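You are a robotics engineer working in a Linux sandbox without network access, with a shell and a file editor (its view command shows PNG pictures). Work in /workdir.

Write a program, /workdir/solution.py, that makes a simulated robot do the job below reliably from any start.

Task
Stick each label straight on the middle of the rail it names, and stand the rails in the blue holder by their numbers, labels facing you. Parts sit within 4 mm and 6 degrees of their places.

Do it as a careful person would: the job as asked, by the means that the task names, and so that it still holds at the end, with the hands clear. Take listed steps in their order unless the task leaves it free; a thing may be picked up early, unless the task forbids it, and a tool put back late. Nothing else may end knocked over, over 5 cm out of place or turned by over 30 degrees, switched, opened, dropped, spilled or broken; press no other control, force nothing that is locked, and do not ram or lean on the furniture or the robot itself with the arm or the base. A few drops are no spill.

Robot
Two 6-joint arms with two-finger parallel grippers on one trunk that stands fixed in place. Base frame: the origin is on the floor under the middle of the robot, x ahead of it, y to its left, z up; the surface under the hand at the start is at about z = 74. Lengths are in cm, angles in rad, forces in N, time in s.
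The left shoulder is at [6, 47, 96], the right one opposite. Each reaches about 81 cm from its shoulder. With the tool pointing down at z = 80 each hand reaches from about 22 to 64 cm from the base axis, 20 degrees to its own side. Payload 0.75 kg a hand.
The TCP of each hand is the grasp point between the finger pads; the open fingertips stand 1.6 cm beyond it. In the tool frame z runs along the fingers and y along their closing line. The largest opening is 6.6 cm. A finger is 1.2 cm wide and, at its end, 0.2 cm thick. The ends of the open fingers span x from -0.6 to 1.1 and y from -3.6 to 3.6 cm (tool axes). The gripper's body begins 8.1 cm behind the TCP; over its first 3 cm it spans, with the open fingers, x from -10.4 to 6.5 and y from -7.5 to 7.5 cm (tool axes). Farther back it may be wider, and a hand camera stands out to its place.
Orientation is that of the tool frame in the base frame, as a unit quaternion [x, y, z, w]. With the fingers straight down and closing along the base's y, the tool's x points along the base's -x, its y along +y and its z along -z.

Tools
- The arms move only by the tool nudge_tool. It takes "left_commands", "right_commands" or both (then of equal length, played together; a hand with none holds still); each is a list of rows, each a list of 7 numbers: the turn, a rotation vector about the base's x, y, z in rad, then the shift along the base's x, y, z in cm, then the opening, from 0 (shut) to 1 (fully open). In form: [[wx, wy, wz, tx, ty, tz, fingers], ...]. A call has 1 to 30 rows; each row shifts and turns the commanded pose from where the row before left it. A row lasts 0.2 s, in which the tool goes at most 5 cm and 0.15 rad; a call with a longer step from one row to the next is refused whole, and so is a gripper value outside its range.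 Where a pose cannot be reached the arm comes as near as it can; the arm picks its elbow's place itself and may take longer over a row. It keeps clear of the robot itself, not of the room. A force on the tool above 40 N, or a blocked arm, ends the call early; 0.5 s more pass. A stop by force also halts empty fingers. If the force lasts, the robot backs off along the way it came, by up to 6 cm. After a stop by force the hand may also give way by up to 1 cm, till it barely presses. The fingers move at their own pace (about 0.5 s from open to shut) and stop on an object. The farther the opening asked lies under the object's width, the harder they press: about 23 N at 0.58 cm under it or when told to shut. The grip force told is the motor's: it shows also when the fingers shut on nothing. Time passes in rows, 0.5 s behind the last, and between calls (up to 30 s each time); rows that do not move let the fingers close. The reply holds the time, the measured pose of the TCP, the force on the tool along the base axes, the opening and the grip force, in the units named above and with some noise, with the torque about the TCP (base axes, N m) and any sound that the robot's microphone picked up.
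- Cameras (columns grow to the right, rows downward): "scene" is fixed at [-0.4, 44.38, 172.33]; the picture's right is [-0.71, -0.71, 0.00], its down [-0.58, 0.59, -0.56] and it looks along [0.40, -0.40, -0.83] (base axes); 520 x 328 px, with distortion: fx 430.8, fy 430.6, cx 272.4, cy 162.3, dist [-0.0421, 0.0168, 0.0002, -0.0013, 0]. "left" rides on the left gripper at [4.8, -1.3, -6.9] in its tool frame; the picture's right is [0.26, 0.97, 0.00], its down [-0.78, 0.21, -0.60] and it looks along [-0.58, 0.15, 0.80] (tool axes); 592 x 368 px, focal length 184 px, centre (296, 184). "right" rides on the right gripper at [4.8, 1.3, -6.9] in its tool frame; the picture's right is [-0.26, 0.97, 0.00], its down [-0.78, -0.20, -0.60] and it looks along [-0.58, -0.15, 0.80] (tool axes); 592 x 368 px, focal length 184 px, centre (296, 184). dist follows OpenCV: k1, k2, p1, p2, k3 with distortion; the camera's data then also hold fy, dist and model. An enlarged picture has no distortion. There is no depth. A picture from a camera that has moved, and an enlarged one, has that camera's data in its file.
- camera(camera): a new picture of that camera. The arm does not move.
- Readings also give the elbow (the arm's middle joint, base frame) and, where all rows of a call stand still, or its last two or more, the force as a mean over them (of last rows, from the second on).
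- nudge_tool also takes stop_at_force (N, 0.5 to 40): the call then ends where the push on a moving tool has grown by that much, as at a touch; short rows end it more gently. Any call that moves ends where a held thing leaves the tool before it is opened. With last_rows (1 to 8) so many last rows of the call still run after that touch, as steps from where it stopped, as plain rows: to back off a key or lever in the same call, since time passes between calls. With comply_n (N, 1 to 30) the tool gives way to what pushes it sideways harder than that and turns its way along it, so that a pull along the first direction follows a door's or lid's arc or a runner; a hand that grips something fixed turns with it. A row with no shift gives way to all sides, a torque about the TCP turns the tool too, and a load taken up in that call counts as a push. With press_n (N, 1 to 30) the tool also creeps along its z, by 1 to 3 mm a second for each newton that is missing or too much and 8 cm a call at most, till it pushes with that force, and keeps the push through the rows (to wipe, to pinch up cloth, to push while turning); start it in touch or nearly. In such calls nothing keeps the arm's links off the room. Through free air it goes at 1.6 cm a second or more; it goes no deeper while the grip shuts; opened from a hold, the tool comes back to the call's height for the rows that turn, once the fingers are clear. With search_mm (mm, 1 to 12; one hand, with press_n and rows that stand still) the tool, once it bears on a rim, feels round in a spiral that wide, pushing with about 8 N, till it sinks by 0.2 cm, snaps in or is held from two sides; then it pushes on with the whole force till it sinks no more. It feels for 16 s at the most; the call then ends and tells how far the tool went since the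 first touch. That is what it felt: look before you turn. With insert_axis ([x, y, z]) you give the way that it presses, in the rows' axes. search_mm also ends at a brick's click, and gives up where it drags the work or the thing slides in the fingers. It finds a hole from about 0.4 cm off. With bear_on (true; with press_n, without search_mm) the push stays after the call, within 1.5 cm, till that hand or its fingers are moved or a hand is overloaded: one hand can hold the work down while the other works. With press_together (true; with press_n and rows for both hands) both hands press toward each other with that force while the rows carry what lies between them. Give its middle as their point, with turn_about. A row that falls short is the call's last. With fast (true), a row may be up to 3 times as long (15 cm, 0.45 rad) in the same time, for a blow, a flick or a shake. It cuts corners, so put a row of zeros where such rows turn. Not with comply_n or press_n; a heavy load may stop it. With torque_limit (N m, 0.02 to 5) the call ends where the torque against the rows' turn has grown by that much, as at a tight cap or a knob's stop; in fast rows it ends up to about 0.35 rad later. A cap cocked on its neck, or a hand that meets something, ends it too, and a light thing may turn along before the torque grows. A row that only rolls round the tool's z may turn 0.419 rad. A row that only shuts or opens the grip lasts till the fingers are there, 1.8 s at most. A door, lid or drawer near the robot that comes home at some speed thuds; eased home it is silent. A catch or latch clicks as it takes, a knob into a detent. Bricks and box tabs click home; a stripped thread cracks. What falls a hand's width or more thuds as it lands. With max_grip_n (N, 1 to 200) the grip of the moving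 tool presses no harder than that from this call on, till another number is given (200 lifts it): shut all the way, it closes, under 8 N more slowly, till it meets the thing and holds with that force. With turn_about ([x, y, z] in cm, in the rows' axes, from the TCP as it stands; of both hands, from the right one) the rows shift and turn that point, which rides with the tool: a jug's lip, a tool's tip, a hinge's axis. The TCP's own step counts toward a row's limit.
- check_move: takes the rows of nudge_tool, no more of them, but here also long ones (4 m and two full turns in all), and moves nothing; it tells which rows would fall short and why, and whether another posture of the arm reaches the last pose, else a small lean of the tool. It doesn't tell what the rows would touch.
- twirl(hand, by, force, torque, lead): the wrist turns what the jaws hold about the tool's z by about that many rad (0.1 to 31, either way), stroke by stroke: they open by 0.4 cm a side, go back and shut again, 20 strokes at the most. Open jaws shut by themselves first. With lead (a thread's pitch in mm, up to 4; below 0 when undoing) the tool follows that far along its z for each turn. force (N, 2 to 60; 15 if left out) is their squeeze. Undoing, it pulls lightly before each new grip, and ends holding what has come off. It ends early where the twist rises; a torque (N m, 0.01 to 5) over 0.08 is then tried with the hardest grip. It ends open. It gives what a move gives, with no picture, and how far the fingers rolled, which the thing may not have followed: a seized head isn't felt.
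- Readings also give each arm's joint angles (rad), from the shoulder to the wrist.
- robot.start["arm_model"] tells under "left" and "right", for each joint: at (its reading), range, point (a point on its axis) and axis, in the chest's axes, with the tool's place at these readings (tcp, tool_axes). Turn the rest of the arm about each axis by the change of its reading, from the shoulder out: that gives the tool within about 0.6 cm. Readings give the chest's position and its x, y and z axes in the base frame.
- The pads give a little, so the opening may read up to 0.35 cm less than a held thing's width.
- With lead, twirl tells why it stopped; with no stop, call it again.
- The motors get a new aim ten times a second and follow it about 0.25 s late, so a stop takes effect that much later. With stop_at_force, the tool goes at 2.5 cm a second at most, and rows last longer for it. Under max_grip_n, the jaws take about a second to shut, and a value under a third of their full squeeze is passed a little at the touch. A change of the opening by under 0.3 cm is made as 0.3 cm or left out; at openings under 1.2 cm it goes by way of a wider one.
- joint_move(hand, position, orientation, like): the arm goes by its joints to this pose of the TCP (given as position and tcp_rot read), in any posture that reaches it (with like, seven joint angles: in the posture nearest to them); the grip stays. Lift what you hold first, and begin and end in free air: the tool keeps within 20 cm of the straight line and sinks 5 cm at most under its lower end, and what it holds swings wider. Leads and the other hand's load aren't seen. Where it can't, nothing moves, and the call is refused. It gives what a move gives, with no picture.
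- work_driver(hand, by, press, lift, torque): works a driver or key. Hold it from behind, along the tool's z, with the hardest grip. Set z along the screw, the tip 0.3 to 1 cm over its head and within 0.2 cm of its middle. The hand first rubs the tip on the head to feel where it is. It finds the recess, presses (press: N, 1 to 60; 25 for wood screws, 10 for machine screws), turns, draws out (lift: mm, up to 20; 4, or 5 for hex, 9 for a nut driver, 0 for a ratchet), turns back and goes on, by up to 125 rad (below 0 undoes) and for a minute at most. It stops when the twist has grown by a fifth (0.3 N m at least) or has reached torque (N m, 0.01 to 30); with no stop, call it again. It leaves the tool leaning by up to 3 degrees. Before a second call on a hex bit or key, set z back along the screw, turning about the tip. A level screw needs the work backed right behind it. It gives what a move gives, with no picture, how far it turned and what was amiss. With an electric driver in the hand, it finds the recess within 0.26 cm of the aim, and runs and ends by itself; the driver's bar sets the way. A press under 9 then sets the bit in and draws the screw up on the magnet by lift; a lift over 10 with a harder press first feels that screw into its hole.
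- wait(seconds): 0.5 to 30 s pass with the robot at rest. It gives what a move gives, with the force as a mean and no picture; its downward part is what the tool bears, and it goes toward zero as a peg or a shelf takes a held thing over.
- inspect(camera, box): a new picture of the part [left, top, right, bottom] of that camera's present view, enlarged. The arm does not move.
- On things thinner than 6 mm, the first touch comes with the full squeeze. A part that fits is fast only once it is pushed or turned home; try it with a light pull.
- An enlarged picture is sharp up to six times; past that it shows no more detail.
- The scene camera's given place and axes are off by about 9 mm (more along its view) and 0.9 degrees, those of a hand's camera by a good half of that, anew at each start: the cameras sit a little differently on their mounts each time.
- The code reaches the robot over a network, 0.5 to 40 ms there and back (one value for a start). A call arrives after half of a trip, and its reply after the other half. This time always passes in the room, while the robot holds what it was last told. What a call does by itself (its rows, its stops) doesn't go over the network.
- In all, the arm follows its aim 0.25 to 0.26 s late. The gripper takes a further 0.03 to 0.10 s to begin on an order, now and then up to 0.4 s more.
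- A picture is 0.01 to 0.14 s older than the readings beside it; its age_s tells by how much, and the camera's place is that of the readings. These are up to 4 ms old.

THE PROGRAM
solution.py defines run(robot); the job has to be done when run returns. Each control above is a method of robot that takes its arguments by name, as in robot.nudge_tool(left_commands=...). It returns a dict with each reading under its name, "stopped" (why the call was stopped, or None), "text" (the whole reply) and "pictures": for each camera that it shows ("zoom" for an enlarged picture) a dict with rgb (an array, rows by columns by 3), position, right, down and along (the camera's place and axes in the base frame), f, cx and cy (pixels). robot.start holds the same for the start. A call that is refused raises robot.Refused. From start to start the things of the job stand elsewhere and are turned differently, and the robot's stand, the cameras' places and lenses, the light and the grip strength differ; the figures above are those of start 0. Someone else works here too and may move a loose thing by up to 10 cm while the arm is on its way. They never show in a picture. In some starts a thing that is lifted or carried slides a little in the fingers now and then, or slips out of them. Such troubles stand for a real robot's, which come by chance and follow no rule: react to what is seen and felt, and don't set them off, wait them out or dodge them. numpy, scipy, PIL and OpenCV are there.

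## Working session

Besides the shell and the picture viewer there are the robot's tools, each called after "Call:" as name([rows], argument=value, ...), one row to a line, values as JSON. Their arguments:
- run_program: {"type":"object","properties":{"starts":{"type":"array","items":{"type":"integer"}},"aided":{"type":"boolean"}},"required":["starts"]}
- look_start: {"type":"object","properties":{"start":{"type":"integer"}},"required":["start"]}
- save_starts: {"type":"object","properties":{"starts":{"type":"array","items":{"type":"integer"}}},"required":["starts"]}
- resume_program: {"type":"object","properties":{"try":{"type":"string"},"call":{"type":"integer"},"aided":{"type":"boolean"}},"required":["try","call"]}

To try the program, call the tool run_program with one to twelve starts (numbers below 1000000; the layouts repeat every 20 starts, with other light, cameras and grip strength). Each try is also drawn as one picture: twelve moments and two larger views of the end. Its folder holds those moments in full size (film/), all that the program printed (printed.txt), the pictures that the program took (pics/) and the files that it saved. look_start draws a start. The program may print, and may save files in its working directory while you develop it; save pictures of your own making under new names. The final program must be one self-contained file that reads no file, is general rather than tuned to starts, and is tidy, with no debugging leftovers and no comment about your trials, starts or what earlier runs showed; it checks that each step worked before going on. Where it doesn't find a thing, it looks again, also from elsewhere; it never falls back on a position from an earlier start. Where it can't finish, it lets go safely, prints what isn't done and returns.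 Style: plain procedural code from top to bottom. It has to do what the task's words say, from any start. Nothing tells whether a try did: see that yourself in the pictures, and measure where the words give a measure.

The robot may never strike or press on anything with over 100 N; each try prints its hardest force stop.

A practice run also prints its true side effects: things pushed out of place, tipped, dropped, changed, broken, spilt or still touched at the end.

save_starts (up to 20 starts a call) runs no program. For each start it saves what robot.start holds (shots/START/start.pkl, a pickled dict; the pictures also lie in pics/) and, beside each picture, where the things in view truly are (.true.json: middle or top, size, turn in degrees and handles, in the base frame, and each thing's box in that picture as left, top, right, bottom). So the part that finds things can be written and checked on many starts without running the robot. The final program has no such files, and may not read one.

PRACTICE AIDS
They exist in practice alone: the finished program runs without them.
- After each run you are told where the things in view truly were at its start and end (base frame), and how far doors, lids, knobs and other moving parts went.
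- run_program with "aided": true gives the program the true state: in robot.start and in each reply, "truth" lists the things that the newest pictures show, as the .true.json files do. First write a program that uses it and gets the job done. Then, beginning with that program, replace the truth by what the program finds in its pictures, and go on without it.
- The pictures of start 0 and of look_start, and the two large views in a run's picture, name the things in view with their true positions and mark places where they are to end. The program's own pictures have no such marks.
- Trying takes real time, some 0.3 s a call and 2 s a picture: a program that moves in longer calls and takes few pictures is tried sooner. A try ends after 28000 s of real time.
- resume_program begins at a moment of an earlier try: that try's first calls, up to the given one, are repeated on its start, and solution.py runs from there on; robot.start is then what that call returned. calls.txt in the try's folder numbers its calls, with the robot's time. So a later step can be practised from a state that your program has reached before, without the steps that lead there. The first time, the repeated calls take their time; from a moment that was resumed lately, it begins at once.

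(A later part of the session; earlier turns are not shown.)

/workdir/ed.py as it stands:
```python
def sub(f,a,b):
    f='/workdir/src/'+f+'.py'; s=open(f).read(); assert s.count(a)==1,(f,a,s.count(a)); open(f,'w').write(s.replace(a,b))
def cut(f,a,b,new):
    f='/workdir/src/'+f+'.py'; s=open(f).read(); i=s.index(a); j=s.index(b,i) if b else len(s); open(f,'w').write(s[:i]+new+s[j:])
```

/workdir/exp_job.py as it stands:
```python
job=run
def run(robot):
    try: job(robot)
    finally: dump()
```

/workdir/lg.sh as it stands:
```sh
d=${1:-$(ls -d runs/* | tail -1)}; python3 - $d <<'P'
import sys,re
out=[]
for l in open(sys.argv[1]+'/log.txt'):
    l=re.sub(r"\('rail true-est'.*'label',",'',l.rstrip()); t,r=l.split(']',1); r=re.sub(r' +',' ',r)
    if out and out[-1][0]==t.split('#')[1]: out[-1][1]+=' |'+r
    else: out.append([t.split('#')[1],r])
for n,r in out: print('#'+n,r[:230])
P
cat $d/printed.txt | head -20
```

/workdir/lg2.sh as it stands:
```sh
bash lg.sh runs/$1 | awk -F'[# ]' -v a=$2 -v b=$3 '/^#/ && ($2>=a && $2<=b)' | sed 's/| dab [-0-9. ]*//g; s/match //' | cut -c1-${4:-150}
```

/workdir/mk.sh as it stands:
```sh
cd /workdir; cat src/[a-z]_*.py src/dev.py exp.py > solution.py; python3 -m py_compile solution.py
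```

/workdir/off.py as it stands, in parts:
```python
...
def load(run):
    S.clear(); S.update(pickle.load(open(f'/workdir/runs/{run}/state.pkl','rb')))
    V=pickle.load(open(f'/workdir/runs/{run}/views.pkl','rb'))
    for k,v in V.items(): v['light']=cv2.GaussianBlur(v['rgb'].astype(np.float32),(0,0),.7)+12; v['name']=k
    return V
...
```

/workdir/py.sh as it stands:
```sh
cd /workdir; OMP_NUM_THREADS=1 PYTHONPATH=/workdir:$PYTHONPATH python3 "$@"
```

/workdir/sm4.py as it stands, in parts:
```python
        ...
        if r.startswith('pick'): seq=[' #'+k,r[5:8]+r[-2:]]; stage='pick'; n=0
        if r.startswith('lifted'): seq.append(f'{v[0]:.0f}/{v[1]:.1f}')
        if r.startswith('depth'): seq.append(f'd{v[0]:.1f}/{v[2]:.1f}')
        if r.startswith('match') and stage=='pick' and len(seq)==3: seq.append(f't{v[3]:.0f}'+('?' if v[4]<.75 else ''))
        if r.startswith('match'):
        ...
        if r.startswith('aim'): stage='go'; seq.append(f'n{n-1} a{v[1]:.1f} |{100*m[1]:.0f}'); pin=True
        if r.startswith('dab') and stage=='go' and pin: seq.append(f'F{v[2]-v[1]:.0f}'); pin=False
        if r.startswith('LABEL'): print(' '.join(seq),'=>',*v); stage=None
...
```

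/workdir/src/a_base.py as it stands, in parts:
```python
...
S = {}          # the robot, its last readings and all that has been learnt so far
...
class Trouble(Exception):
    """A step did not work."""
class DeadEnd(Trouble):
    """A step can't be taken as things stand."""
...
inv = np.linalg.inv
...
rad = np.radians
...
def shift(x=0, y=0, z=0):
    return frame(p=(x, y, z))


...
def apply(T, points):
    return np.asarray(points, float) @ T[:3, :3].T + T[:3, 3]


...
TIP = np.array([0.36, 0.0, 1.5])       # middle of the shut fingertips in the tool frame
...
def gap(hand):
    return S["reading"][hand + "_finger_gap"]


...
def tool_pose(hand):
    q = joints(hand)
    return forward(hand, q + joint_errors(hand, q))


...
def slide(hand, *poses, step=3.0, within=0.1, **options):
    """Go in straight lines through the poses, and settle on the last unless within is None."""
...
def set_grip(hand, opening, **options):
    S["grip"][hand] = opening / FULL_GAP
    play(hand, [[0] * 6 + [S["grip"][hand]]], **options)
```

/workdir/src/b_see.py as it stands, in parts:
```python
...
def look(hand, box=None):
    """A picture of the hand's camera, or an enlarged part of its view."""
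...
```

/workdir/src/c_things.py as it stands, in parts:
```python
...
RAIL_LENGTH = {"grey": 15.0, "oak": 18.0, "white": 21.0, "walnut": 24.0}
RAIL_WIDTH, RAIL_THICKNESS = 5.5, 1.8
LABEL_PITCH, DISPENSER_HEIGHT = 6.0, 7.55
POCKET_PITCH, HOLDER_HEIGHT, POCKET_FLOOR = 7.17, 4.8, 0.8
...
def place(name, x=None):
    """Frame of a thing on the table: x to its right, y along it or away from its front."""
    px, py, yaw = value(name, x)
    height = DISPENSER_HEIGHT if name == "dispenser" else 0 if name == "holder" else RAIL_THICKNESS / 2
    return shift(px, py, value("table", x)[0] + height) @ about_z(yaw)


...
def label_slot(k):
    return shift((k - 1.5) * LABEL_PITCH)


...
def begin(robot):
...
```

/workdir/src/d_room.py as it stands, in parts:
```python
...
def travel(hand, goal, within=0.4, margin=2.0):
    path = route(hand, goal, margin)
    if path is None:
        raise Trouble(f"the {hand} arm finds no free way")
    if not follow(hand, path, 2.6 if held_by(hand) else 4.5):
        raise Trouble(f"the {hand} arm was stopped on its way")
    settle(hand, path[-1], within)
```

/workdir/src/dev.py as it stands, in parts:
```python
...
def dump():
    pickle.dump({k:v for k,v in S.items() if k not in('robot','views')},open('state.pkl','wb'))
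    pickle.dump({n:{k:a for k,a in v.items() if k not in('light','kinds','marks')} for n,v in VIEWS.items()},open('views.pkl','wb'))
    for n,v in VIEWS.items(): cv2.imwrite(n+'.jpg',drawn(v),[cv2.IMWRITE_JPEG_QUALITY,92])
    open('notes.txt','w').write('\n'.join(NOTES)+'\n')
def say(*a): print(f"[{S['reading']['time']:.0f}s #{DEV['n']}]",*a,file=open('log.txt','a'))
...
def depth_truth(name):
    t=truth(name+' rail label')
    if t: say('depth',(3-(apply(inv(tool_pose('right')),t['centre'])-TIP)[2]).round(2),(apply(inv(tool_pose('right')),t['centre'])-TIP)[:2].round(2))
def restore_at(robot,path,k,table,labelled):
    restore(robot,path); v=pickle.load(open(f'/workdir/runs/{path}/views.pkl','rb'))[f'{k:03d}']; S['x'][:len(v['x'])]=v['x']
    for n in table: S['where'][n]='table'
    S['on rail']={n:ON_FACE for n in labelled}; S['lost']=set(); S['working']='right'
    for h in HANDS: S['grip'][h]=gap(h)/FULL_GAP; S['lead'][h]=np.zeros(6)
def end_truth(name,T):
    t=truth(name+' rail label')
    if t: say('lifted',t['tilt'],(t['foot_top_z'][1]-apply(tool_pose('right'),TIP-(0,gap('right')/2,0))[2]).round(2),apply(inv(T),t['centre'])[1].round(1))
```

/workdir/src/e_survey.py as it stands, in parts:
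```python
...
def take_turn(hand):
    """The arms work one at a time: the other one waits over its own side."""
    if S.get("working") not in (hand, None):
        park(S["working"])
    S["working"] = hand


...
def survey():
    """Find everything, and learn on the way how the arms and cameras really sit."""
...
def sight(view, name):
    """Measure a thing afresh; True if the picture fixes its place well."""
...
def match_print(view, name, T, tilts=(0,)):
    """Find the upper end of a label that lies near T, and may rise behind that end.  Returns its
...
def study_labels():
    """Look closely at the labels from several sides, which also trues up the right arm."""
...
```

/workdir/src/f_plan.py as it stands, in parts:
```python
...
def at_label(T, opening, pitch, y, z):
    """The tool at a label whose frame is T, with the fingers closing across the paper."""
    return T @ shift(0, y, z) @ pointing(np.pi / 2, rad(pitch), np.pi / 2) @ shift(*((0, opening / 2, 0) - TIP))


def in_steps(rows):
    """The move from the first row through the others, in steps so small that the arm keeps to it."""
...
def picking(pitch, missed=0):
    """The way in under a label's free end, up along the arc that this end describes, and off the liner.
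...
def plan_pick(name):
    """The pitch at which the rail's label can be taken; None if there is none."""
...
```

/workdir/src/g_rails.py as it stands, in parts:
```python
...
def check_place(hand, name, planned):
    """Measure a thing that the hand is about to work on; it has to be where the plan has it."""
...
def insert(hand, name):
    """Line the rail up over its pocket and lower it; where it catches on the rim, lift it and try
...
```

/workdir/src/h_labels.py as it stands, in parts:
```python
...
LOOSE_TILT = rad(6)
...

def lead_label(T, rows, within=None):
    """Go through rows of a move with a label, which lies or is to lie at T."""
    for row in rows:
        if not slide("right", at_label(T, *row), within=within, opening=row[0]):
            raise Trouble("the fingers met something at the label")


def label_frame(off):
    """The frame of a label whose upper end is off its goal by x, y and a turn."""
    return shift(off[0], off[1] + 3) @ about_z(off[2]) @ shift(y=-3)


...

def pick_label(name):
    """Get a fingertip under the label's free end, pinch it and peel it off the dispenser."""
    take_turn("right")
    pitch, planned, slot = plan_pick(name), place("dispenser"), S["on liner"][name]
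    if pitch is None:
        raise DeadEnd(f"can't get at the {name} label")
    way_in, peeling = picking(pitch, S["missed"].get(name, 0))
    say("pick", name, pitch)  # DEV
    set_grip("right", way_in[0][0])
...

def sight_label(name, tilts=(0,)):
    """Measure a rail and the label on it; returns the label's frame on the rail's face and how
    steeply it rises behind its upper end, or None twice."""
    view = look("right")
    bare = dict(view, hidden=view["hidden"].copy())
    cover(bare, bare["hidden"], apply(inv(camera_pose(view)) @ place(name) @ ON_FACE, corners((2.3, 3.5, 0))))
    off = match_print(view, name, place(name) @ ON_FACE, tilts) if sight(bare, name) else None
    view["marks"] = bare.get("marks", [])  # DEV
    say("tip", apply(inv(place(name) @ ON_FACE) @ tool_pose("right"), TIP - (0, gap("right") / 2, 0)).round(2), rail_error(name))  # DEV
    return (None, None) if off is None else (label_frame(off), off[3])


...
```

Call:
resume_program(try="065_start121", call=80, aided=true)

```text
start 121: the program ran to its end; ended at 145 s after 14 calls; force stops 0; side effects: none; picture: runs/066_start121/film.png
truly, at the start (base frame, cm): walnut rail middle [38.5, -2.7, 74.9], turned -75.0 degrees; walnut rail label middle [25.1, -53.8, 81.6], turned -116.0 degrees; white rail middle [42.3, 23.5, 74.9], turned 79.0 degrees; white rail label middle [30.2, -43.0, 81.6], turned -116.0 degrees; oak rail middle [32.8, 8.7, 74.9], turned -95.0 degrees; oak rail label middle [22.5, -59.2, 81.6], turned -116.0 degrees; grey rail middle [26.2, -26.7, 74.9], turned -3.0 degrees; grey rail label middle [27.6, -48.4, 81.6], turned -116.0 degrees; labelling leaflet middle [67.6, -30.3, 87.3], turned -98.0 degrees; part label dispenser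 middle [30.1, -52.9, 77.7], turned -116.0 degrees
truly, at the end (base frame, cm): walnut rail middle [38.5, -2.7, 74.9], turned -75.0 degrees; walnut rail label middle [25.1, -53.8, 81.6], turned -116.0 degrees; white rail middle [42.3, 23.5, 74.9], turned 79.0 degrees; white rail label middle [30.2, -43.0, 81.6], turned -116.0 degrees; oak rail middle [32.8, 8.7, 74.9], turned -95.0 degrees; oak rail label middle [22.5, -59.2, 81.6], turned -116.0 degrees; grey rail middle [29.9, -20.8, 74.9], turned -15.0 degrees; grey rail label middle [27.6, -48.4, 81.6], turned -116.0 degrees; part label dispenser middle [30.1, -52.9, 77.7], turned -116.0 degrees
grey 60 right hand would fall short: row 9, 10, 11, 12, 13, 14, 15 (row 9: joint 6 at its end (1 is at the shoulder); short by 2.4 cm and 0.0 rad; no clear posture reaches the last pose from here; it does with the tool turned by [0.122, 0.227, 0.0] rad about the base axes)
grey 70 every row is in reach
grey 75 every row is in reach
near
grey 60 right hand would fall short: row 9 (row 9: the arm would meet the robot's body; short by 5.0 cm and 0.017 rad; no clear posture reaches the last pose from here; it does with the tool turned by [-0.052, 0.244, -0.087] rad about the base axes)
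grey 70 right hand would fall short: row 9, 10, 15 (row 9: the arm would meet the robot's body; short by 1.6 cm and 0.0 rad; no clear posture reaches the last pose from here; it does with the tool turned by [0.122, 0.227, 0.017] rad about the base axes)
grey 75 every row is in reach
open
grey 70 right hand would fall short: row 9, 10 (row 9: the arm would meet the robot's body; short by 1.5 cm and 0.0 rad; no clear posture reaches the last pose from here; it does with the tool turned by [0.122, 0.227, 0.017] rad about the base axes)
```

```bash
cd /workdir && sed -n '/^def picking/,/^def plan_pick/p' src_old5/f_plan.py; cat callat.sh; cat > exp.py <<'EOF'
def st(name,T):
    t=[a for a in S['reading'].get('truth',[]) if a['name']==name+' rail label']
    tip=apply(inv(T)@tool_pose('right'),TIP-(0,gap('right')/2,0))
    if not t: return f'({tip[1]:.2f},{tip[2]:.2f}|?)'
    t=t[0]; return f"({tip[1]:.2f},{tip[2]:.2f}|{apply(inv(T),t['centre'])[1]:.1f},{t['foot_top_z'][1]-81.6:.1f},{t['tilt']:.0f})"
def run(robot):
    restore_at(robot,'065_start121',26,['grey','oak','white','walnut'],[])
    S['on liner']={n:label_slot(k) for k,n in enumerate(['white','grey','walnut','oak'])}
    S['missed']={}
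    for name,pitch,mode in (('grey',75,0),('white',75,1),('walnut',80,1),('oak',80,0)):
        way_in,_=picking(pitch)
        slot=S['on liner'][name]
        c,s=np.cos(rad(pitch)),np.sin(rad(pitch))
        if mode:
            deep=6.4*c-0.35; y=-3.0+deep*c/s-0.05
            way_in=[(6.4,pitch,-3.6,4.5),(6.4,pitch,y-0.6,-deep),(6.4,pitch,y,-deep),(6.4,pitch,y+0.03,-deep+0.6),(4.8,pitch,max(y+.05,-2.6),0.2),(3.2,pitch,-2.35,0.65),(1.2,pitch,-2.35,0.65)]
        set_grip('right',way_in[0][0]); travel('right',at_label(place('dispenser')@slot,*way_in[0]))
        check_place("right", "dispenser", place("dispenser"))
        lead_label(place("dispenser") @ slot, way_in[1:2])
        check_place("right", "dispenser", place("dispenser"))
        T=place('dispenser')@slot; out=[st(name,T)]
        for row in in_steps(way_in[1:]):
            lead_label(T,[row]); out.append(f'{row[2]:.2f},{row[3]:.2f}'+st(name,T))
        print(name,pitch,mode,' '.join(out))
        lead_label(T,[(2,pitch,-3.2,1.0),(2,pitch,-3.4,3)]); print('   after',st(name,T))
EOF
bash mk.sh
```

```text
def picking(pitch, missed=0):
    """The way in under a label's free end, up along the arc that this end describes, and off the liner."""
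    c, s = np.cos(rad(pitch)), np.sin(rad(pitch))
    wide = min(max(2.8, 0.4 * round(1.55 / c / 0.4)), 6.4)
    under = min(0.55 + 0.15 * min(missed, 2), wide * c - 0.5)
    ends = [(-3.6, 0)] + [(-0.6 - np.sqrt(2.3 ** 2 - z * z), z) for z in np.linspace(0, 1.58, 4)]
    arc = [(y + under * c, z - under * s) for y, z in ends]
    return ([(wide, pitch, -3.6, 4.5)] + [(wide, pitch, *point) for point in arc] + [(1.2, pitch, *arc[-1])],
            [(0, pitch, y, z) for y, z in ((-0.85, 2.6), (-0.5, 3.5), (0.3, 5), (0, 9))])


def plan_pick(name):
# run, view number -> call number
awk -v n=$2 '$4=="camera"||$4=="inspect"{print $1,$2,$4}' runs/$1/calls.txt | awk -v t=$(grep -m1 "#$2\]" runs/$1/log.txt | sed 's/^\[//; s/s .*//') '$2>t-2 && $2<t+2'
```

Call:
resume_program(try="065_start121", call=80, aided=true)

```text
start 121: the program ran to its end; ended at 236 s after 100 calls; force stops 0; side effects: none; picture: runs/067_start121/film.png
truly, at the start (base frame, cm): walnut rail middle [38.5, -2.7, 74.9], turned -75.0 degrees; walnut rail label middle [25.1, -53.8, 81.6], turned -116.0 degrees; white rail middle [42.3, 23.5, 74.9], turned 79.0 degrees; white rail label middle [30.2, -43.0, 81.6], turned -116.0 degrees; oak rail middle [32.8, 8.7, 74.9], turned -95.0 degrees; oak rail label middle [22.5, -59.2, 81.6], turned -116.0 degrees; grey rail middle [26.2, -26.7, 74.9], turned -3.0 degrees; grey rail label middle [27.6, -48.4, 81.6], turned -116.0 degrees; labelling leaflet middle [67.6, -30.3, 87.3], turned -98.0 degrees; part label dispenser middle [30.1, -52.9, 77.7], turned -116.0 degrees
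truly, at the end (base frame, cm): walnut rail middle [38.5, -2.7, 74.9], turned -75.0 degrees; walnut rail label middle [25.8, -54.1, 81.5], turned -115.0 degrees; white rail middle [42.3, 23.5, 74.9], turned 79.0 degrees; white rail label middle [30.2, -43.0, 81.5], turned -116.0 degrees; oak rail middle [32.8, 8.7, 74.9], turned -95.0 degrees; oak rail label middle [23.1, -59.6, 81.5], turned -115.0 degrees; grey rail middle [29.9, -20.8, 74.9], turned -15.0 degrees; grey rail label middle [27.8, -48.5, 81.5], turned -116.0 degrees; part label dispenser middle [30.1, -52.9, 77.7], turned -116.0 degrees
grey 75 0 (-3.40,-0.67|-0.0,0.0,0) -3.17,-0.58(-3.19,-0.70|-0.0,0.0,0) -2.89,-0.58(-3.16,-0.87|-0.0,0.0,0) -2.72,-0.27(-2.87,-0.43|-0.0,0.0,0) -2.65,0.04(-2.68,0.02|0.2,0.6,15) -2.53,0.35(-2.58,0.29|0.2,0.9,24) -2.34,0.66(-2.37,0.74|0.3,1.6,15) -2.34,0.66(-2.24,0.74|0.3,1.6,9) -2.34,0.66(-2.29,0.81|0.3,1.7,15) -2.34,0.66(-2.31,0.73|0.3,1.6,13) -2.34,0.66(-2.33,0.86|0.3,1.7,20) -2.34,0.66(-2.26,0.78|0.3,1.7,19) -2.34,0.66(-2.32,0.68|0.3,1.5,17)
   after (-3.46,2.84|0.2,0.0,3)
white 75 1 (-3.32,-1.33|0.0,0.0,0) -3.00,-1.31(-3.02,-1.34|0.0,0.0,0) -2.70,-1.31(-2.84,-1.46|0.0,0.0,0) -2.68,-1.01(-2.59,-0.92|0.0,0.2,0) -2.67,-0.71(-2.56,-0.64|0.1,0.4,0) -2.65,-0.48(-2.64,-0.41|0.1,0.6,0) -2.63,-0.25(-2.68,-0.17|0.1,0.7,0) -2.62,-0.03(-2.63,0.06|0.1,0.8,0) -2.60,0.20(-2.52,0.28|0.1,1.0,0) -2.54,0.31(-2.51,0.42|0.2,1.1,0) -2.48,0.43(-2.44,0.46|0.2,1.2,0) -2.41,0.54(-2.57,0.59|0.2,1.1,0) -2.35,0.65(-2.42,0.63|0.2,1.2,0) -2.35,0.65(-2.16,0.76|0.3,1.4,0) -2.35,0.65(-2.46,0.55|0.2,1.2,0) -2.35,0.65(-2.42,0.73|0.2,1.3,0) -2.35,0.65(-2.43,0.59|0.2,1.2,0) -2.35,0.65(-2.33,0.66|0.3,1.3,0)
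   after (-3.68,2.94|0.0,0.0,0)
walnut 80 1 (-3.68,0.23|-0.0,0.0,0) -3.22,-0.76(-3.39,-0.80|-0.0,0.0,0) -2.92,-0.76(-2.91,-0.85|-0.0,0.0,0) -2.90,-0.46(-2.84,-0.40|-0.0,0.2,0) -2.89,-0.16(-2.77,-0.05|0.0,0.7,0) -2.81,-0.07(-2.54,0.10|0.1,1.2,0) -2.74,0.02(-2.65,0.12|0.1,1.0,0) -2.67,0.11(-2.63,0.22|0.1,1.0,0) -2.60,0.20(-2.53,0.20|0.1,1.1,0) -2.54,0.31(-2.53,0.40|0.1,1.2,0) -2.48,0.43(-2.57,0.44|0.1,1.1,0) -2.41,0.54(-2.31,0.65|0.7,0.0,0) -2.35,0.65(-2.36,0.74|0.7,0.0,0) -2.35,0.65(-2.25,0.73|0.7,0.0,0) -2.35,0.65(-2.06,0.76|0.7,0.0,0) -2.35,0.65(-1.88,0.79|0.7,0.0,0) -2.35,0.65(-1.68,0.83|0.7,0.0,0) -2.35,0.65(-1.48,0.90|0.7,0.0,0)
   after (-3.25,2.93|0.7,0.0,0)
oak 80 0 (-3.43,0.23|0.0,0.0,0) -3.22,-0.59(-3.43,0.21|0.0,0.0,0) -2.95,-0.59(-3.12,-0.64|0.0,0.0,0) -2.86,-0.43(-2.84,-0.26|0.0,0.0,0) -2.77,-0.27(-2.92,-0.26|0.0,0.0,0) -2.73,-0.10(-2.82,-0.10|0.1,0.4,0) -2.69,0.06(-2.50,0.33|0.2,1.1,0) -2.62,0.22(-2.84,0.23|0.1,0.5,0) -2.56,0.38(-2.46,0.56|0.2,1.2,0) -2.45,0.55(-2.60,0.50|0.2,1.0,0) -2.35,0.71(-2.29,0.87|0.3,1.4,0) -2.35,0.71(-2.06,0.93|0.4,1.6,0) -2.35,0.71(-2.31,0.85|0.3,1.4,0) -2.35,0.71(-2.44,0.69|0.3,1.3,0) -2.35,0.71(-2.28,0.86|0.3,1.4,0) -2.35,0.71(-2.45,0.68|0.2,1.3,0) -2.35,0.71(-2.46,0.69|0.2,1.3,0) -2.35,0.71(-2.26,0.77|0.7,0.0,0) -2.35,0.71(-2.12,0.82|0.7,0.0,0) -2.35,0.71(-1.91,0.86|0.7,0.0,0) -2.35,0.71(-1.72,0.89|0.7,0.0,0)
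   after (-3.31,2.92|0.7,0.0,0)
```

```bash
cd /workdir && ls shots | head -50 | tr '\n' ' '; cat > /tmp/e.py <<'EOF'
import json,glob,re,collections
P=collections.defaultdict(list)
for d in sorted(glob.glob('runs/0[3-6]*')):
    try: L=open(d+'/log.txt').read()
    except: continue
    n=int(d.split('start')[1]); p=re.findall(r'pick (\w)\w+ (\d+)',L)
    if len(p)>=3: P[n%20].append(''.join(a+b for a,b in p[:5]))
for k in range(20):
    seen={}
    for f in glob.glob(f'shots/{k}/pics/*.true.json'):
        J=json.load(open(f)); J=J if isinstance(J,list) else J.get('things',J)
        for t in J: seen[t['name']]=t
    labs=[t for n,t in seen.items() if n.endswith('rail label')]
    print(k,[ [round(v) for v in t['centre'][:2]] for t in sorted(labs,key=lambda t:t['centre'][1])][::3],labs and labs[0]['yaw'],P[k][-3:])
EOF
bash py.sh /tmp/e.py; bash lg2.sh 065_start124 26 34 200
```

```text
0 1 10 11 12 13 14 15 16 17 18 19 2 3 4 5 6 7 8 9 0 [[28, -46], [36, -29]] -115.0 ['g75o70w55w75', 'g75o70w55w75']
1 [[22, -59], [30, -43]] -116.0 ['g70o80o80w75w80', 'g70o80w75w80w80', 'g70g75g70o75o80']
2 [[48, -67], [45, -49]] -82.0 ['g65o65w70w65w65', 'g65o65w70w65']
3 [[38, -52], [31, -35]] -67.0 ['g70o65w70w65', 'g70g70o65o65w70', 'g70o65w70w65']
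4 [[30, -56], [32, -38]] -96.0 ['g70o70w70w75', 'g70o70o70w70w70', 'g70g70o70w70w75']
5 [[31, -53], [28, -35]] -83.0 ['g70o65w70w70', 'g70o65w70w70', 'g70o65w70w70']
6 [[30, -59], [28, -41]] -85.0 ['g70o65w70w65', 'w70g70w65o65']
7 [[48, -69], [47, -51]] -87.0 ['g65o65w65w65']
8 [[38, -58], [36, -40]] -83.0 ['g75o65w75w70']
9 [[25, -65], [30, -48]] -107.0 ['g70o65w65w65', 'g70o65w65w65']
10 [[28, -54], [32, -36]] -103.0 ['g70o70w70w70w70']
11 [[34, -64], [24, -49]] -56.0 ['g65o65w80w65', 'g65g65g65o65o65', 'g65o65w65w80']
12 [[44, -55], [48, -38]] -104.0 ['g65o70w65w70']
13 [[52, -61], [45, -44]] -70.0 ['g65o65w65w65']
14 [[41, -51], [36, -34]] -71.0 ['g70o65w70w65']
15 [[54, -52], [52, -34]] -85.0 ['g65o65w65']
16 [[35, -52], [33, -34]] -82.0 ['g70o65w70w70']
17 [[42, -67], [47, -50]] -107.0 []
18 [[43, -62], [45, -44]] -97.0 ['g70g70g70o65w65', 'g70o65w65']
19 [[40, -63], [33, -47]] -65.0 ['g65g65g65o65o65', 'g65o65w65w65']
#26  check grey [ 0.03 -0.03 0. ] True | short {70: 0} | pick grey 70
#27  check dispenser [ 0.03 -0.04 0. ] True
#28  check dispenser [-0.01 0.07 0. ] True | lifted 1 -0.82 1.4
#29  grey [-0.02 0.77] [0.1 0. ] 0.95
#30  depth -6.1 [-0.07 -1.7 ] | grey [-0.03 0.72] [-0.1 0. ] 0.98 | SETBACK the grey label stayed on the dispenser | reading None [6.59, 0.0] | truth [[28.3, -12.1, 74.9], -179.0, 0] | short {70: 0} |
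#31  check dispenser [-0.03 -0. -0. ] True
#32  check dispenser [-0.01 0.01 0. ] True | lifted 18 0.87 0.9
#33  grey [0.02 0.01] [-0.2 0. ] 0.95
#34  depth 0.87 [-0.21 0.61] | grey [1.42 1.08] [-3.9 0. ] 0.25
```

```bash
cd /workdir && cat > exp.py <<'EOF'
def st(name,T):
    t=[a for a in S['reading'].get('truth',[]) if a['name']==name+' rail label']
    tip=apply(inv(T)@tool_pose('right'),TIP-(0,gap('right')/2,0))
    if not t: return f'({tip[1]:.2f},{tip[2]:.2f}|?)'
    t=t[0]; y=apply(inv(T),t['centre'])[1]-apply(inv(T),DEV.setdefault('c'+name,t['centre']))[1]; DEV['y']=y
    return f"({tip[1]:.2f},{tip[2]:.2f}|{y:.1f},{t['foot_top_z'][1]-81.6:.1f},{t['tilt']:.0f})"
def test(robot):
    begin(robot); survey(); study_labels()
    for name in RAIL_LENGTH:
      pitch=plan_pick(name)
      for rep in range(4):
        mode=rep%2
        slot=S['on liner'][name]
        if rep==0:
            travel('right',at_label(place('dispenser')@slot,*picking(pitch)[0][0])); pitch=plan_pick(name)
        c,s=np.cos(rad(pitch)),np.sin(rad(pitch))
        deep=0.56/(c/s+0.2); wide=min(0.4*np.ceil((deep+0.3)/c/0.4),6.4); deep=min(deep,wide*c-0.3)
        y=-3.2+deep*c/s
        set_grip('right',wide); travel('right',at_label(place('dispenser')@slot,wide,pitch,-3.6,4.5))
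        try:
            check_place("right", "dispenser", place("dispenser"))
            lead_label(place("dispenser") @ slot, [(wide,pitch,-3.6,-deep)],0.12)
            check_place("right", "dispenser", place("dispenser"))
        except Trouble as e: say('X',e); continue
        T=place('dispenser')@slot; st(name,T); out=[]
        lead_label(T,in_steps([(wide,pitch,-3.6,-deep),(wide,pitch,y,-deep)])); out.append(st(name,T))
        slide('right',at_label(T,wide,pitch,y+0.2*(deep+0.2),0.2),*([at_label(T,wide,pitch,-2.62,0.4)] if pitch>77 else []),step=0.4,within=None); out.append(st(name,T))
        if mode:
            for row in in_steps([(wide,pitch,-2.62,0.3),(1.2,pitch,-2.62,0.3)]): lead_label(T,[row])
        else:
            slide('right',at_label(T,1.2,pitch,-2.62,0.3),step=0.2,within=None,opening=1.2)
        out.append(st(name,T))
        lead_label(T,[(1.2,pitch,-2.4,0.65)]); out.append(st(name,T))
        lead_label(T,[(1.2,pitch,-3.3,1.0),(1.2,pitch,-3.6,3)]); out.append(st(name,T))
        say('R',name,pitch,mode,' '.join(out))
        if DEV['y']>0.35: break
def run(robot):
    try: test(robot)
    finally: dump()
EOF
bash mk.sh
```

```text
(no output)
```

Call:
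run_program(starts=[121,124,120], aided=true)

```text
start 121: the program ran to its end; ended at 353 s after 323 calls; force stops 0; side effects: lb label walnut is still touched; picture: runs/068_start121/film.png
truly, at the start (base frame, cm): walnut rail middle [38.5, -2.7, 74.9], turned -75.0 degrees; walnut rail label middle [25.1, -53.8, 81.6], turned -116.0 degrees; white rail middle [42.3, 23.5, 74.9], turned 79.0 degrees; white rail label middle [30.2, -43.0, 81.6], turned -116.0 degrees; oak rail middle [32.8, 8.7, 74.9], turned -95.0 degrees; oak rail label middle [22.5, -59.2, 81.6], turned -116.0 degrees; grey rail middle [26.2, -26.7, 74.9], turned -3.0 degrees; grey rail label middle [27.6, -48.4, 81.6], turned -116.0 degrees; labelling leaflet middle [67.6, -30.3, 87.3], turned -98.0 degrees; part label dispenser middle [30.1, -52.9, 77.7], turned -116.0 degrees
truly, at the end (base frame, cm): walnut rail middle [38.5, -2.7, 74.9], turned -75.0 degrees; walnut rail label middle [25.8, -54.2, 82.5], turned -116.0 degrees; white rail middle [42.3, 23.5, 74.9], turned 79.0 degrees; white rail label middle [30.3, -43.0, 81.5], turned -116.0 degrees; oak rail middle [32.8, 8.7, 74.9], turned -95.0 degrees; oak rail label middle [22.5, -59.2, 81.6], turned -116.0 degrees; grey rail middle [26.2, -26.7, 74.9], turned -3.0 degrees; grey rail label middle [27.7, -48.4, 81.5], turned -116.0 degrees; part label dispenser middle [30.1, -52.9, 77.7], turned -116.0 degrees

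start 124: the program ran to its end; ended at 708 s after 441 calls; force stops 0; side effects: lb label walnut is still touched; picture: runs/068_start124/film.png
truly, at the start (base frame, cm): walnut rail middle [30.3, 8.8, 74.9], turned -97.0 degrees; walnut rail label middle [30.9, -50.4, 81.6], turned -96.0 degrees; white rail middle [34.3, 30.3, 74.9], turned -111.0 degrees; white rail label middle [32.2, -38.5, 81.6], turned -96.0 degrees; oak rail middle [31.5, 18.7, 74.9], turned -83.0 degrees; oak rail label middle [30.2, -56.4, 81.6], turned -96.0 degrees; grey rail middle [25.9, -14.2, 74.9], turned -102.0 degrees; grey rail label middle [31.5, -44.4, 81.6], turned -96.0 degrees
truly, at the end (base frame, cm): walnut rail middle [30.3, 8.8, 74.9], turned -97.0 degrees; walnut rail label middle [32.7, -49.2, 102.7], turned -3.0 degrees; white rail middle [34.3, 30.3, 74.9], turned -111.0 degrees; white rail label middle [31.3, -38.1, 76.7], turned -97.0 degrees; oak rail middle [31.5, 18.7, 74.9], turned -83.0 degrees; oak rail label middle [31.4, -56.6, 81.5], turned -97.0 degrees; grey rail middle [25.9, -14.2, 74.9], turned -102.0 degrees; grey rail label middle [31.6, -44.4, 81.5], turned -97.0 degrees; part label dispenser middle [35.3, -47.9, 77.7], turned -97.0 degrees

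start 120: the program ran to its end; ended at 549 s after 395 calls; force stops 0; side effects: lb label walnut is still touched; picture: runs/068_start120/film.png
truly, at the start (base frame, cm): walnut rail middle [40.4, 14.3, 74.9], turned -93.0 degrees; walnut rail label middle [30.7, -40.0, 81.6], turned -115.0 degrees; white rail middle [49.1, 38.4, 74.9], turned -83.0 degrees; white rail label middle [35.8, -29.1, 81.6], turned -115.0 degrees; oak rail middle [37.3, 25.0, 74.9], turned -81.0 degrees; oak rail label middle [28.2, -45.4, 81.6], turned -115.0 degrees; grey rail middle [33.8, -11.0, 74.9], turned -5.0 degrees; grey rail label middle [33.3, -34.6, 81.6], turned -115.0 degrees; labelling leaflet middle [67.5, -6.6, 87.3], turned -85.0 degrees; part label dispenser middle [35.8, -39.0, 77.7], turned -115.0 degrees; ribbon box middle [75.0, 34.0, 76.5], turned -100.0 degrees
truly, at the end (base frame, cm): walnut rail middle [40.4, 14.3, 74.9], turned -93.0 degrees; walnut rail label middle [32.7, -49.3, 102.3], turned -14.0 degrees; white rail middle [49.1, 38.4, 74.9], turned -83.0 degrees; white rail label middle [36.0, -29.4, 81.7], turned -113.0 degrees; oak rail middle [37.3, 25.0, 74.9], turned -81.0 degrees; oak rail label middle [28.9, -45.8, 81.5], turned -113.0 degrees; grey rail middle [33.8, -11.0, 74.9], turned -5.0 degrees; grey rail label middle [26.7, -31.0, 74.0], turned 75.0 degrees; part label dispenser middle [35.8, -39.0, 77.7], turned -115.0 degrees
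```

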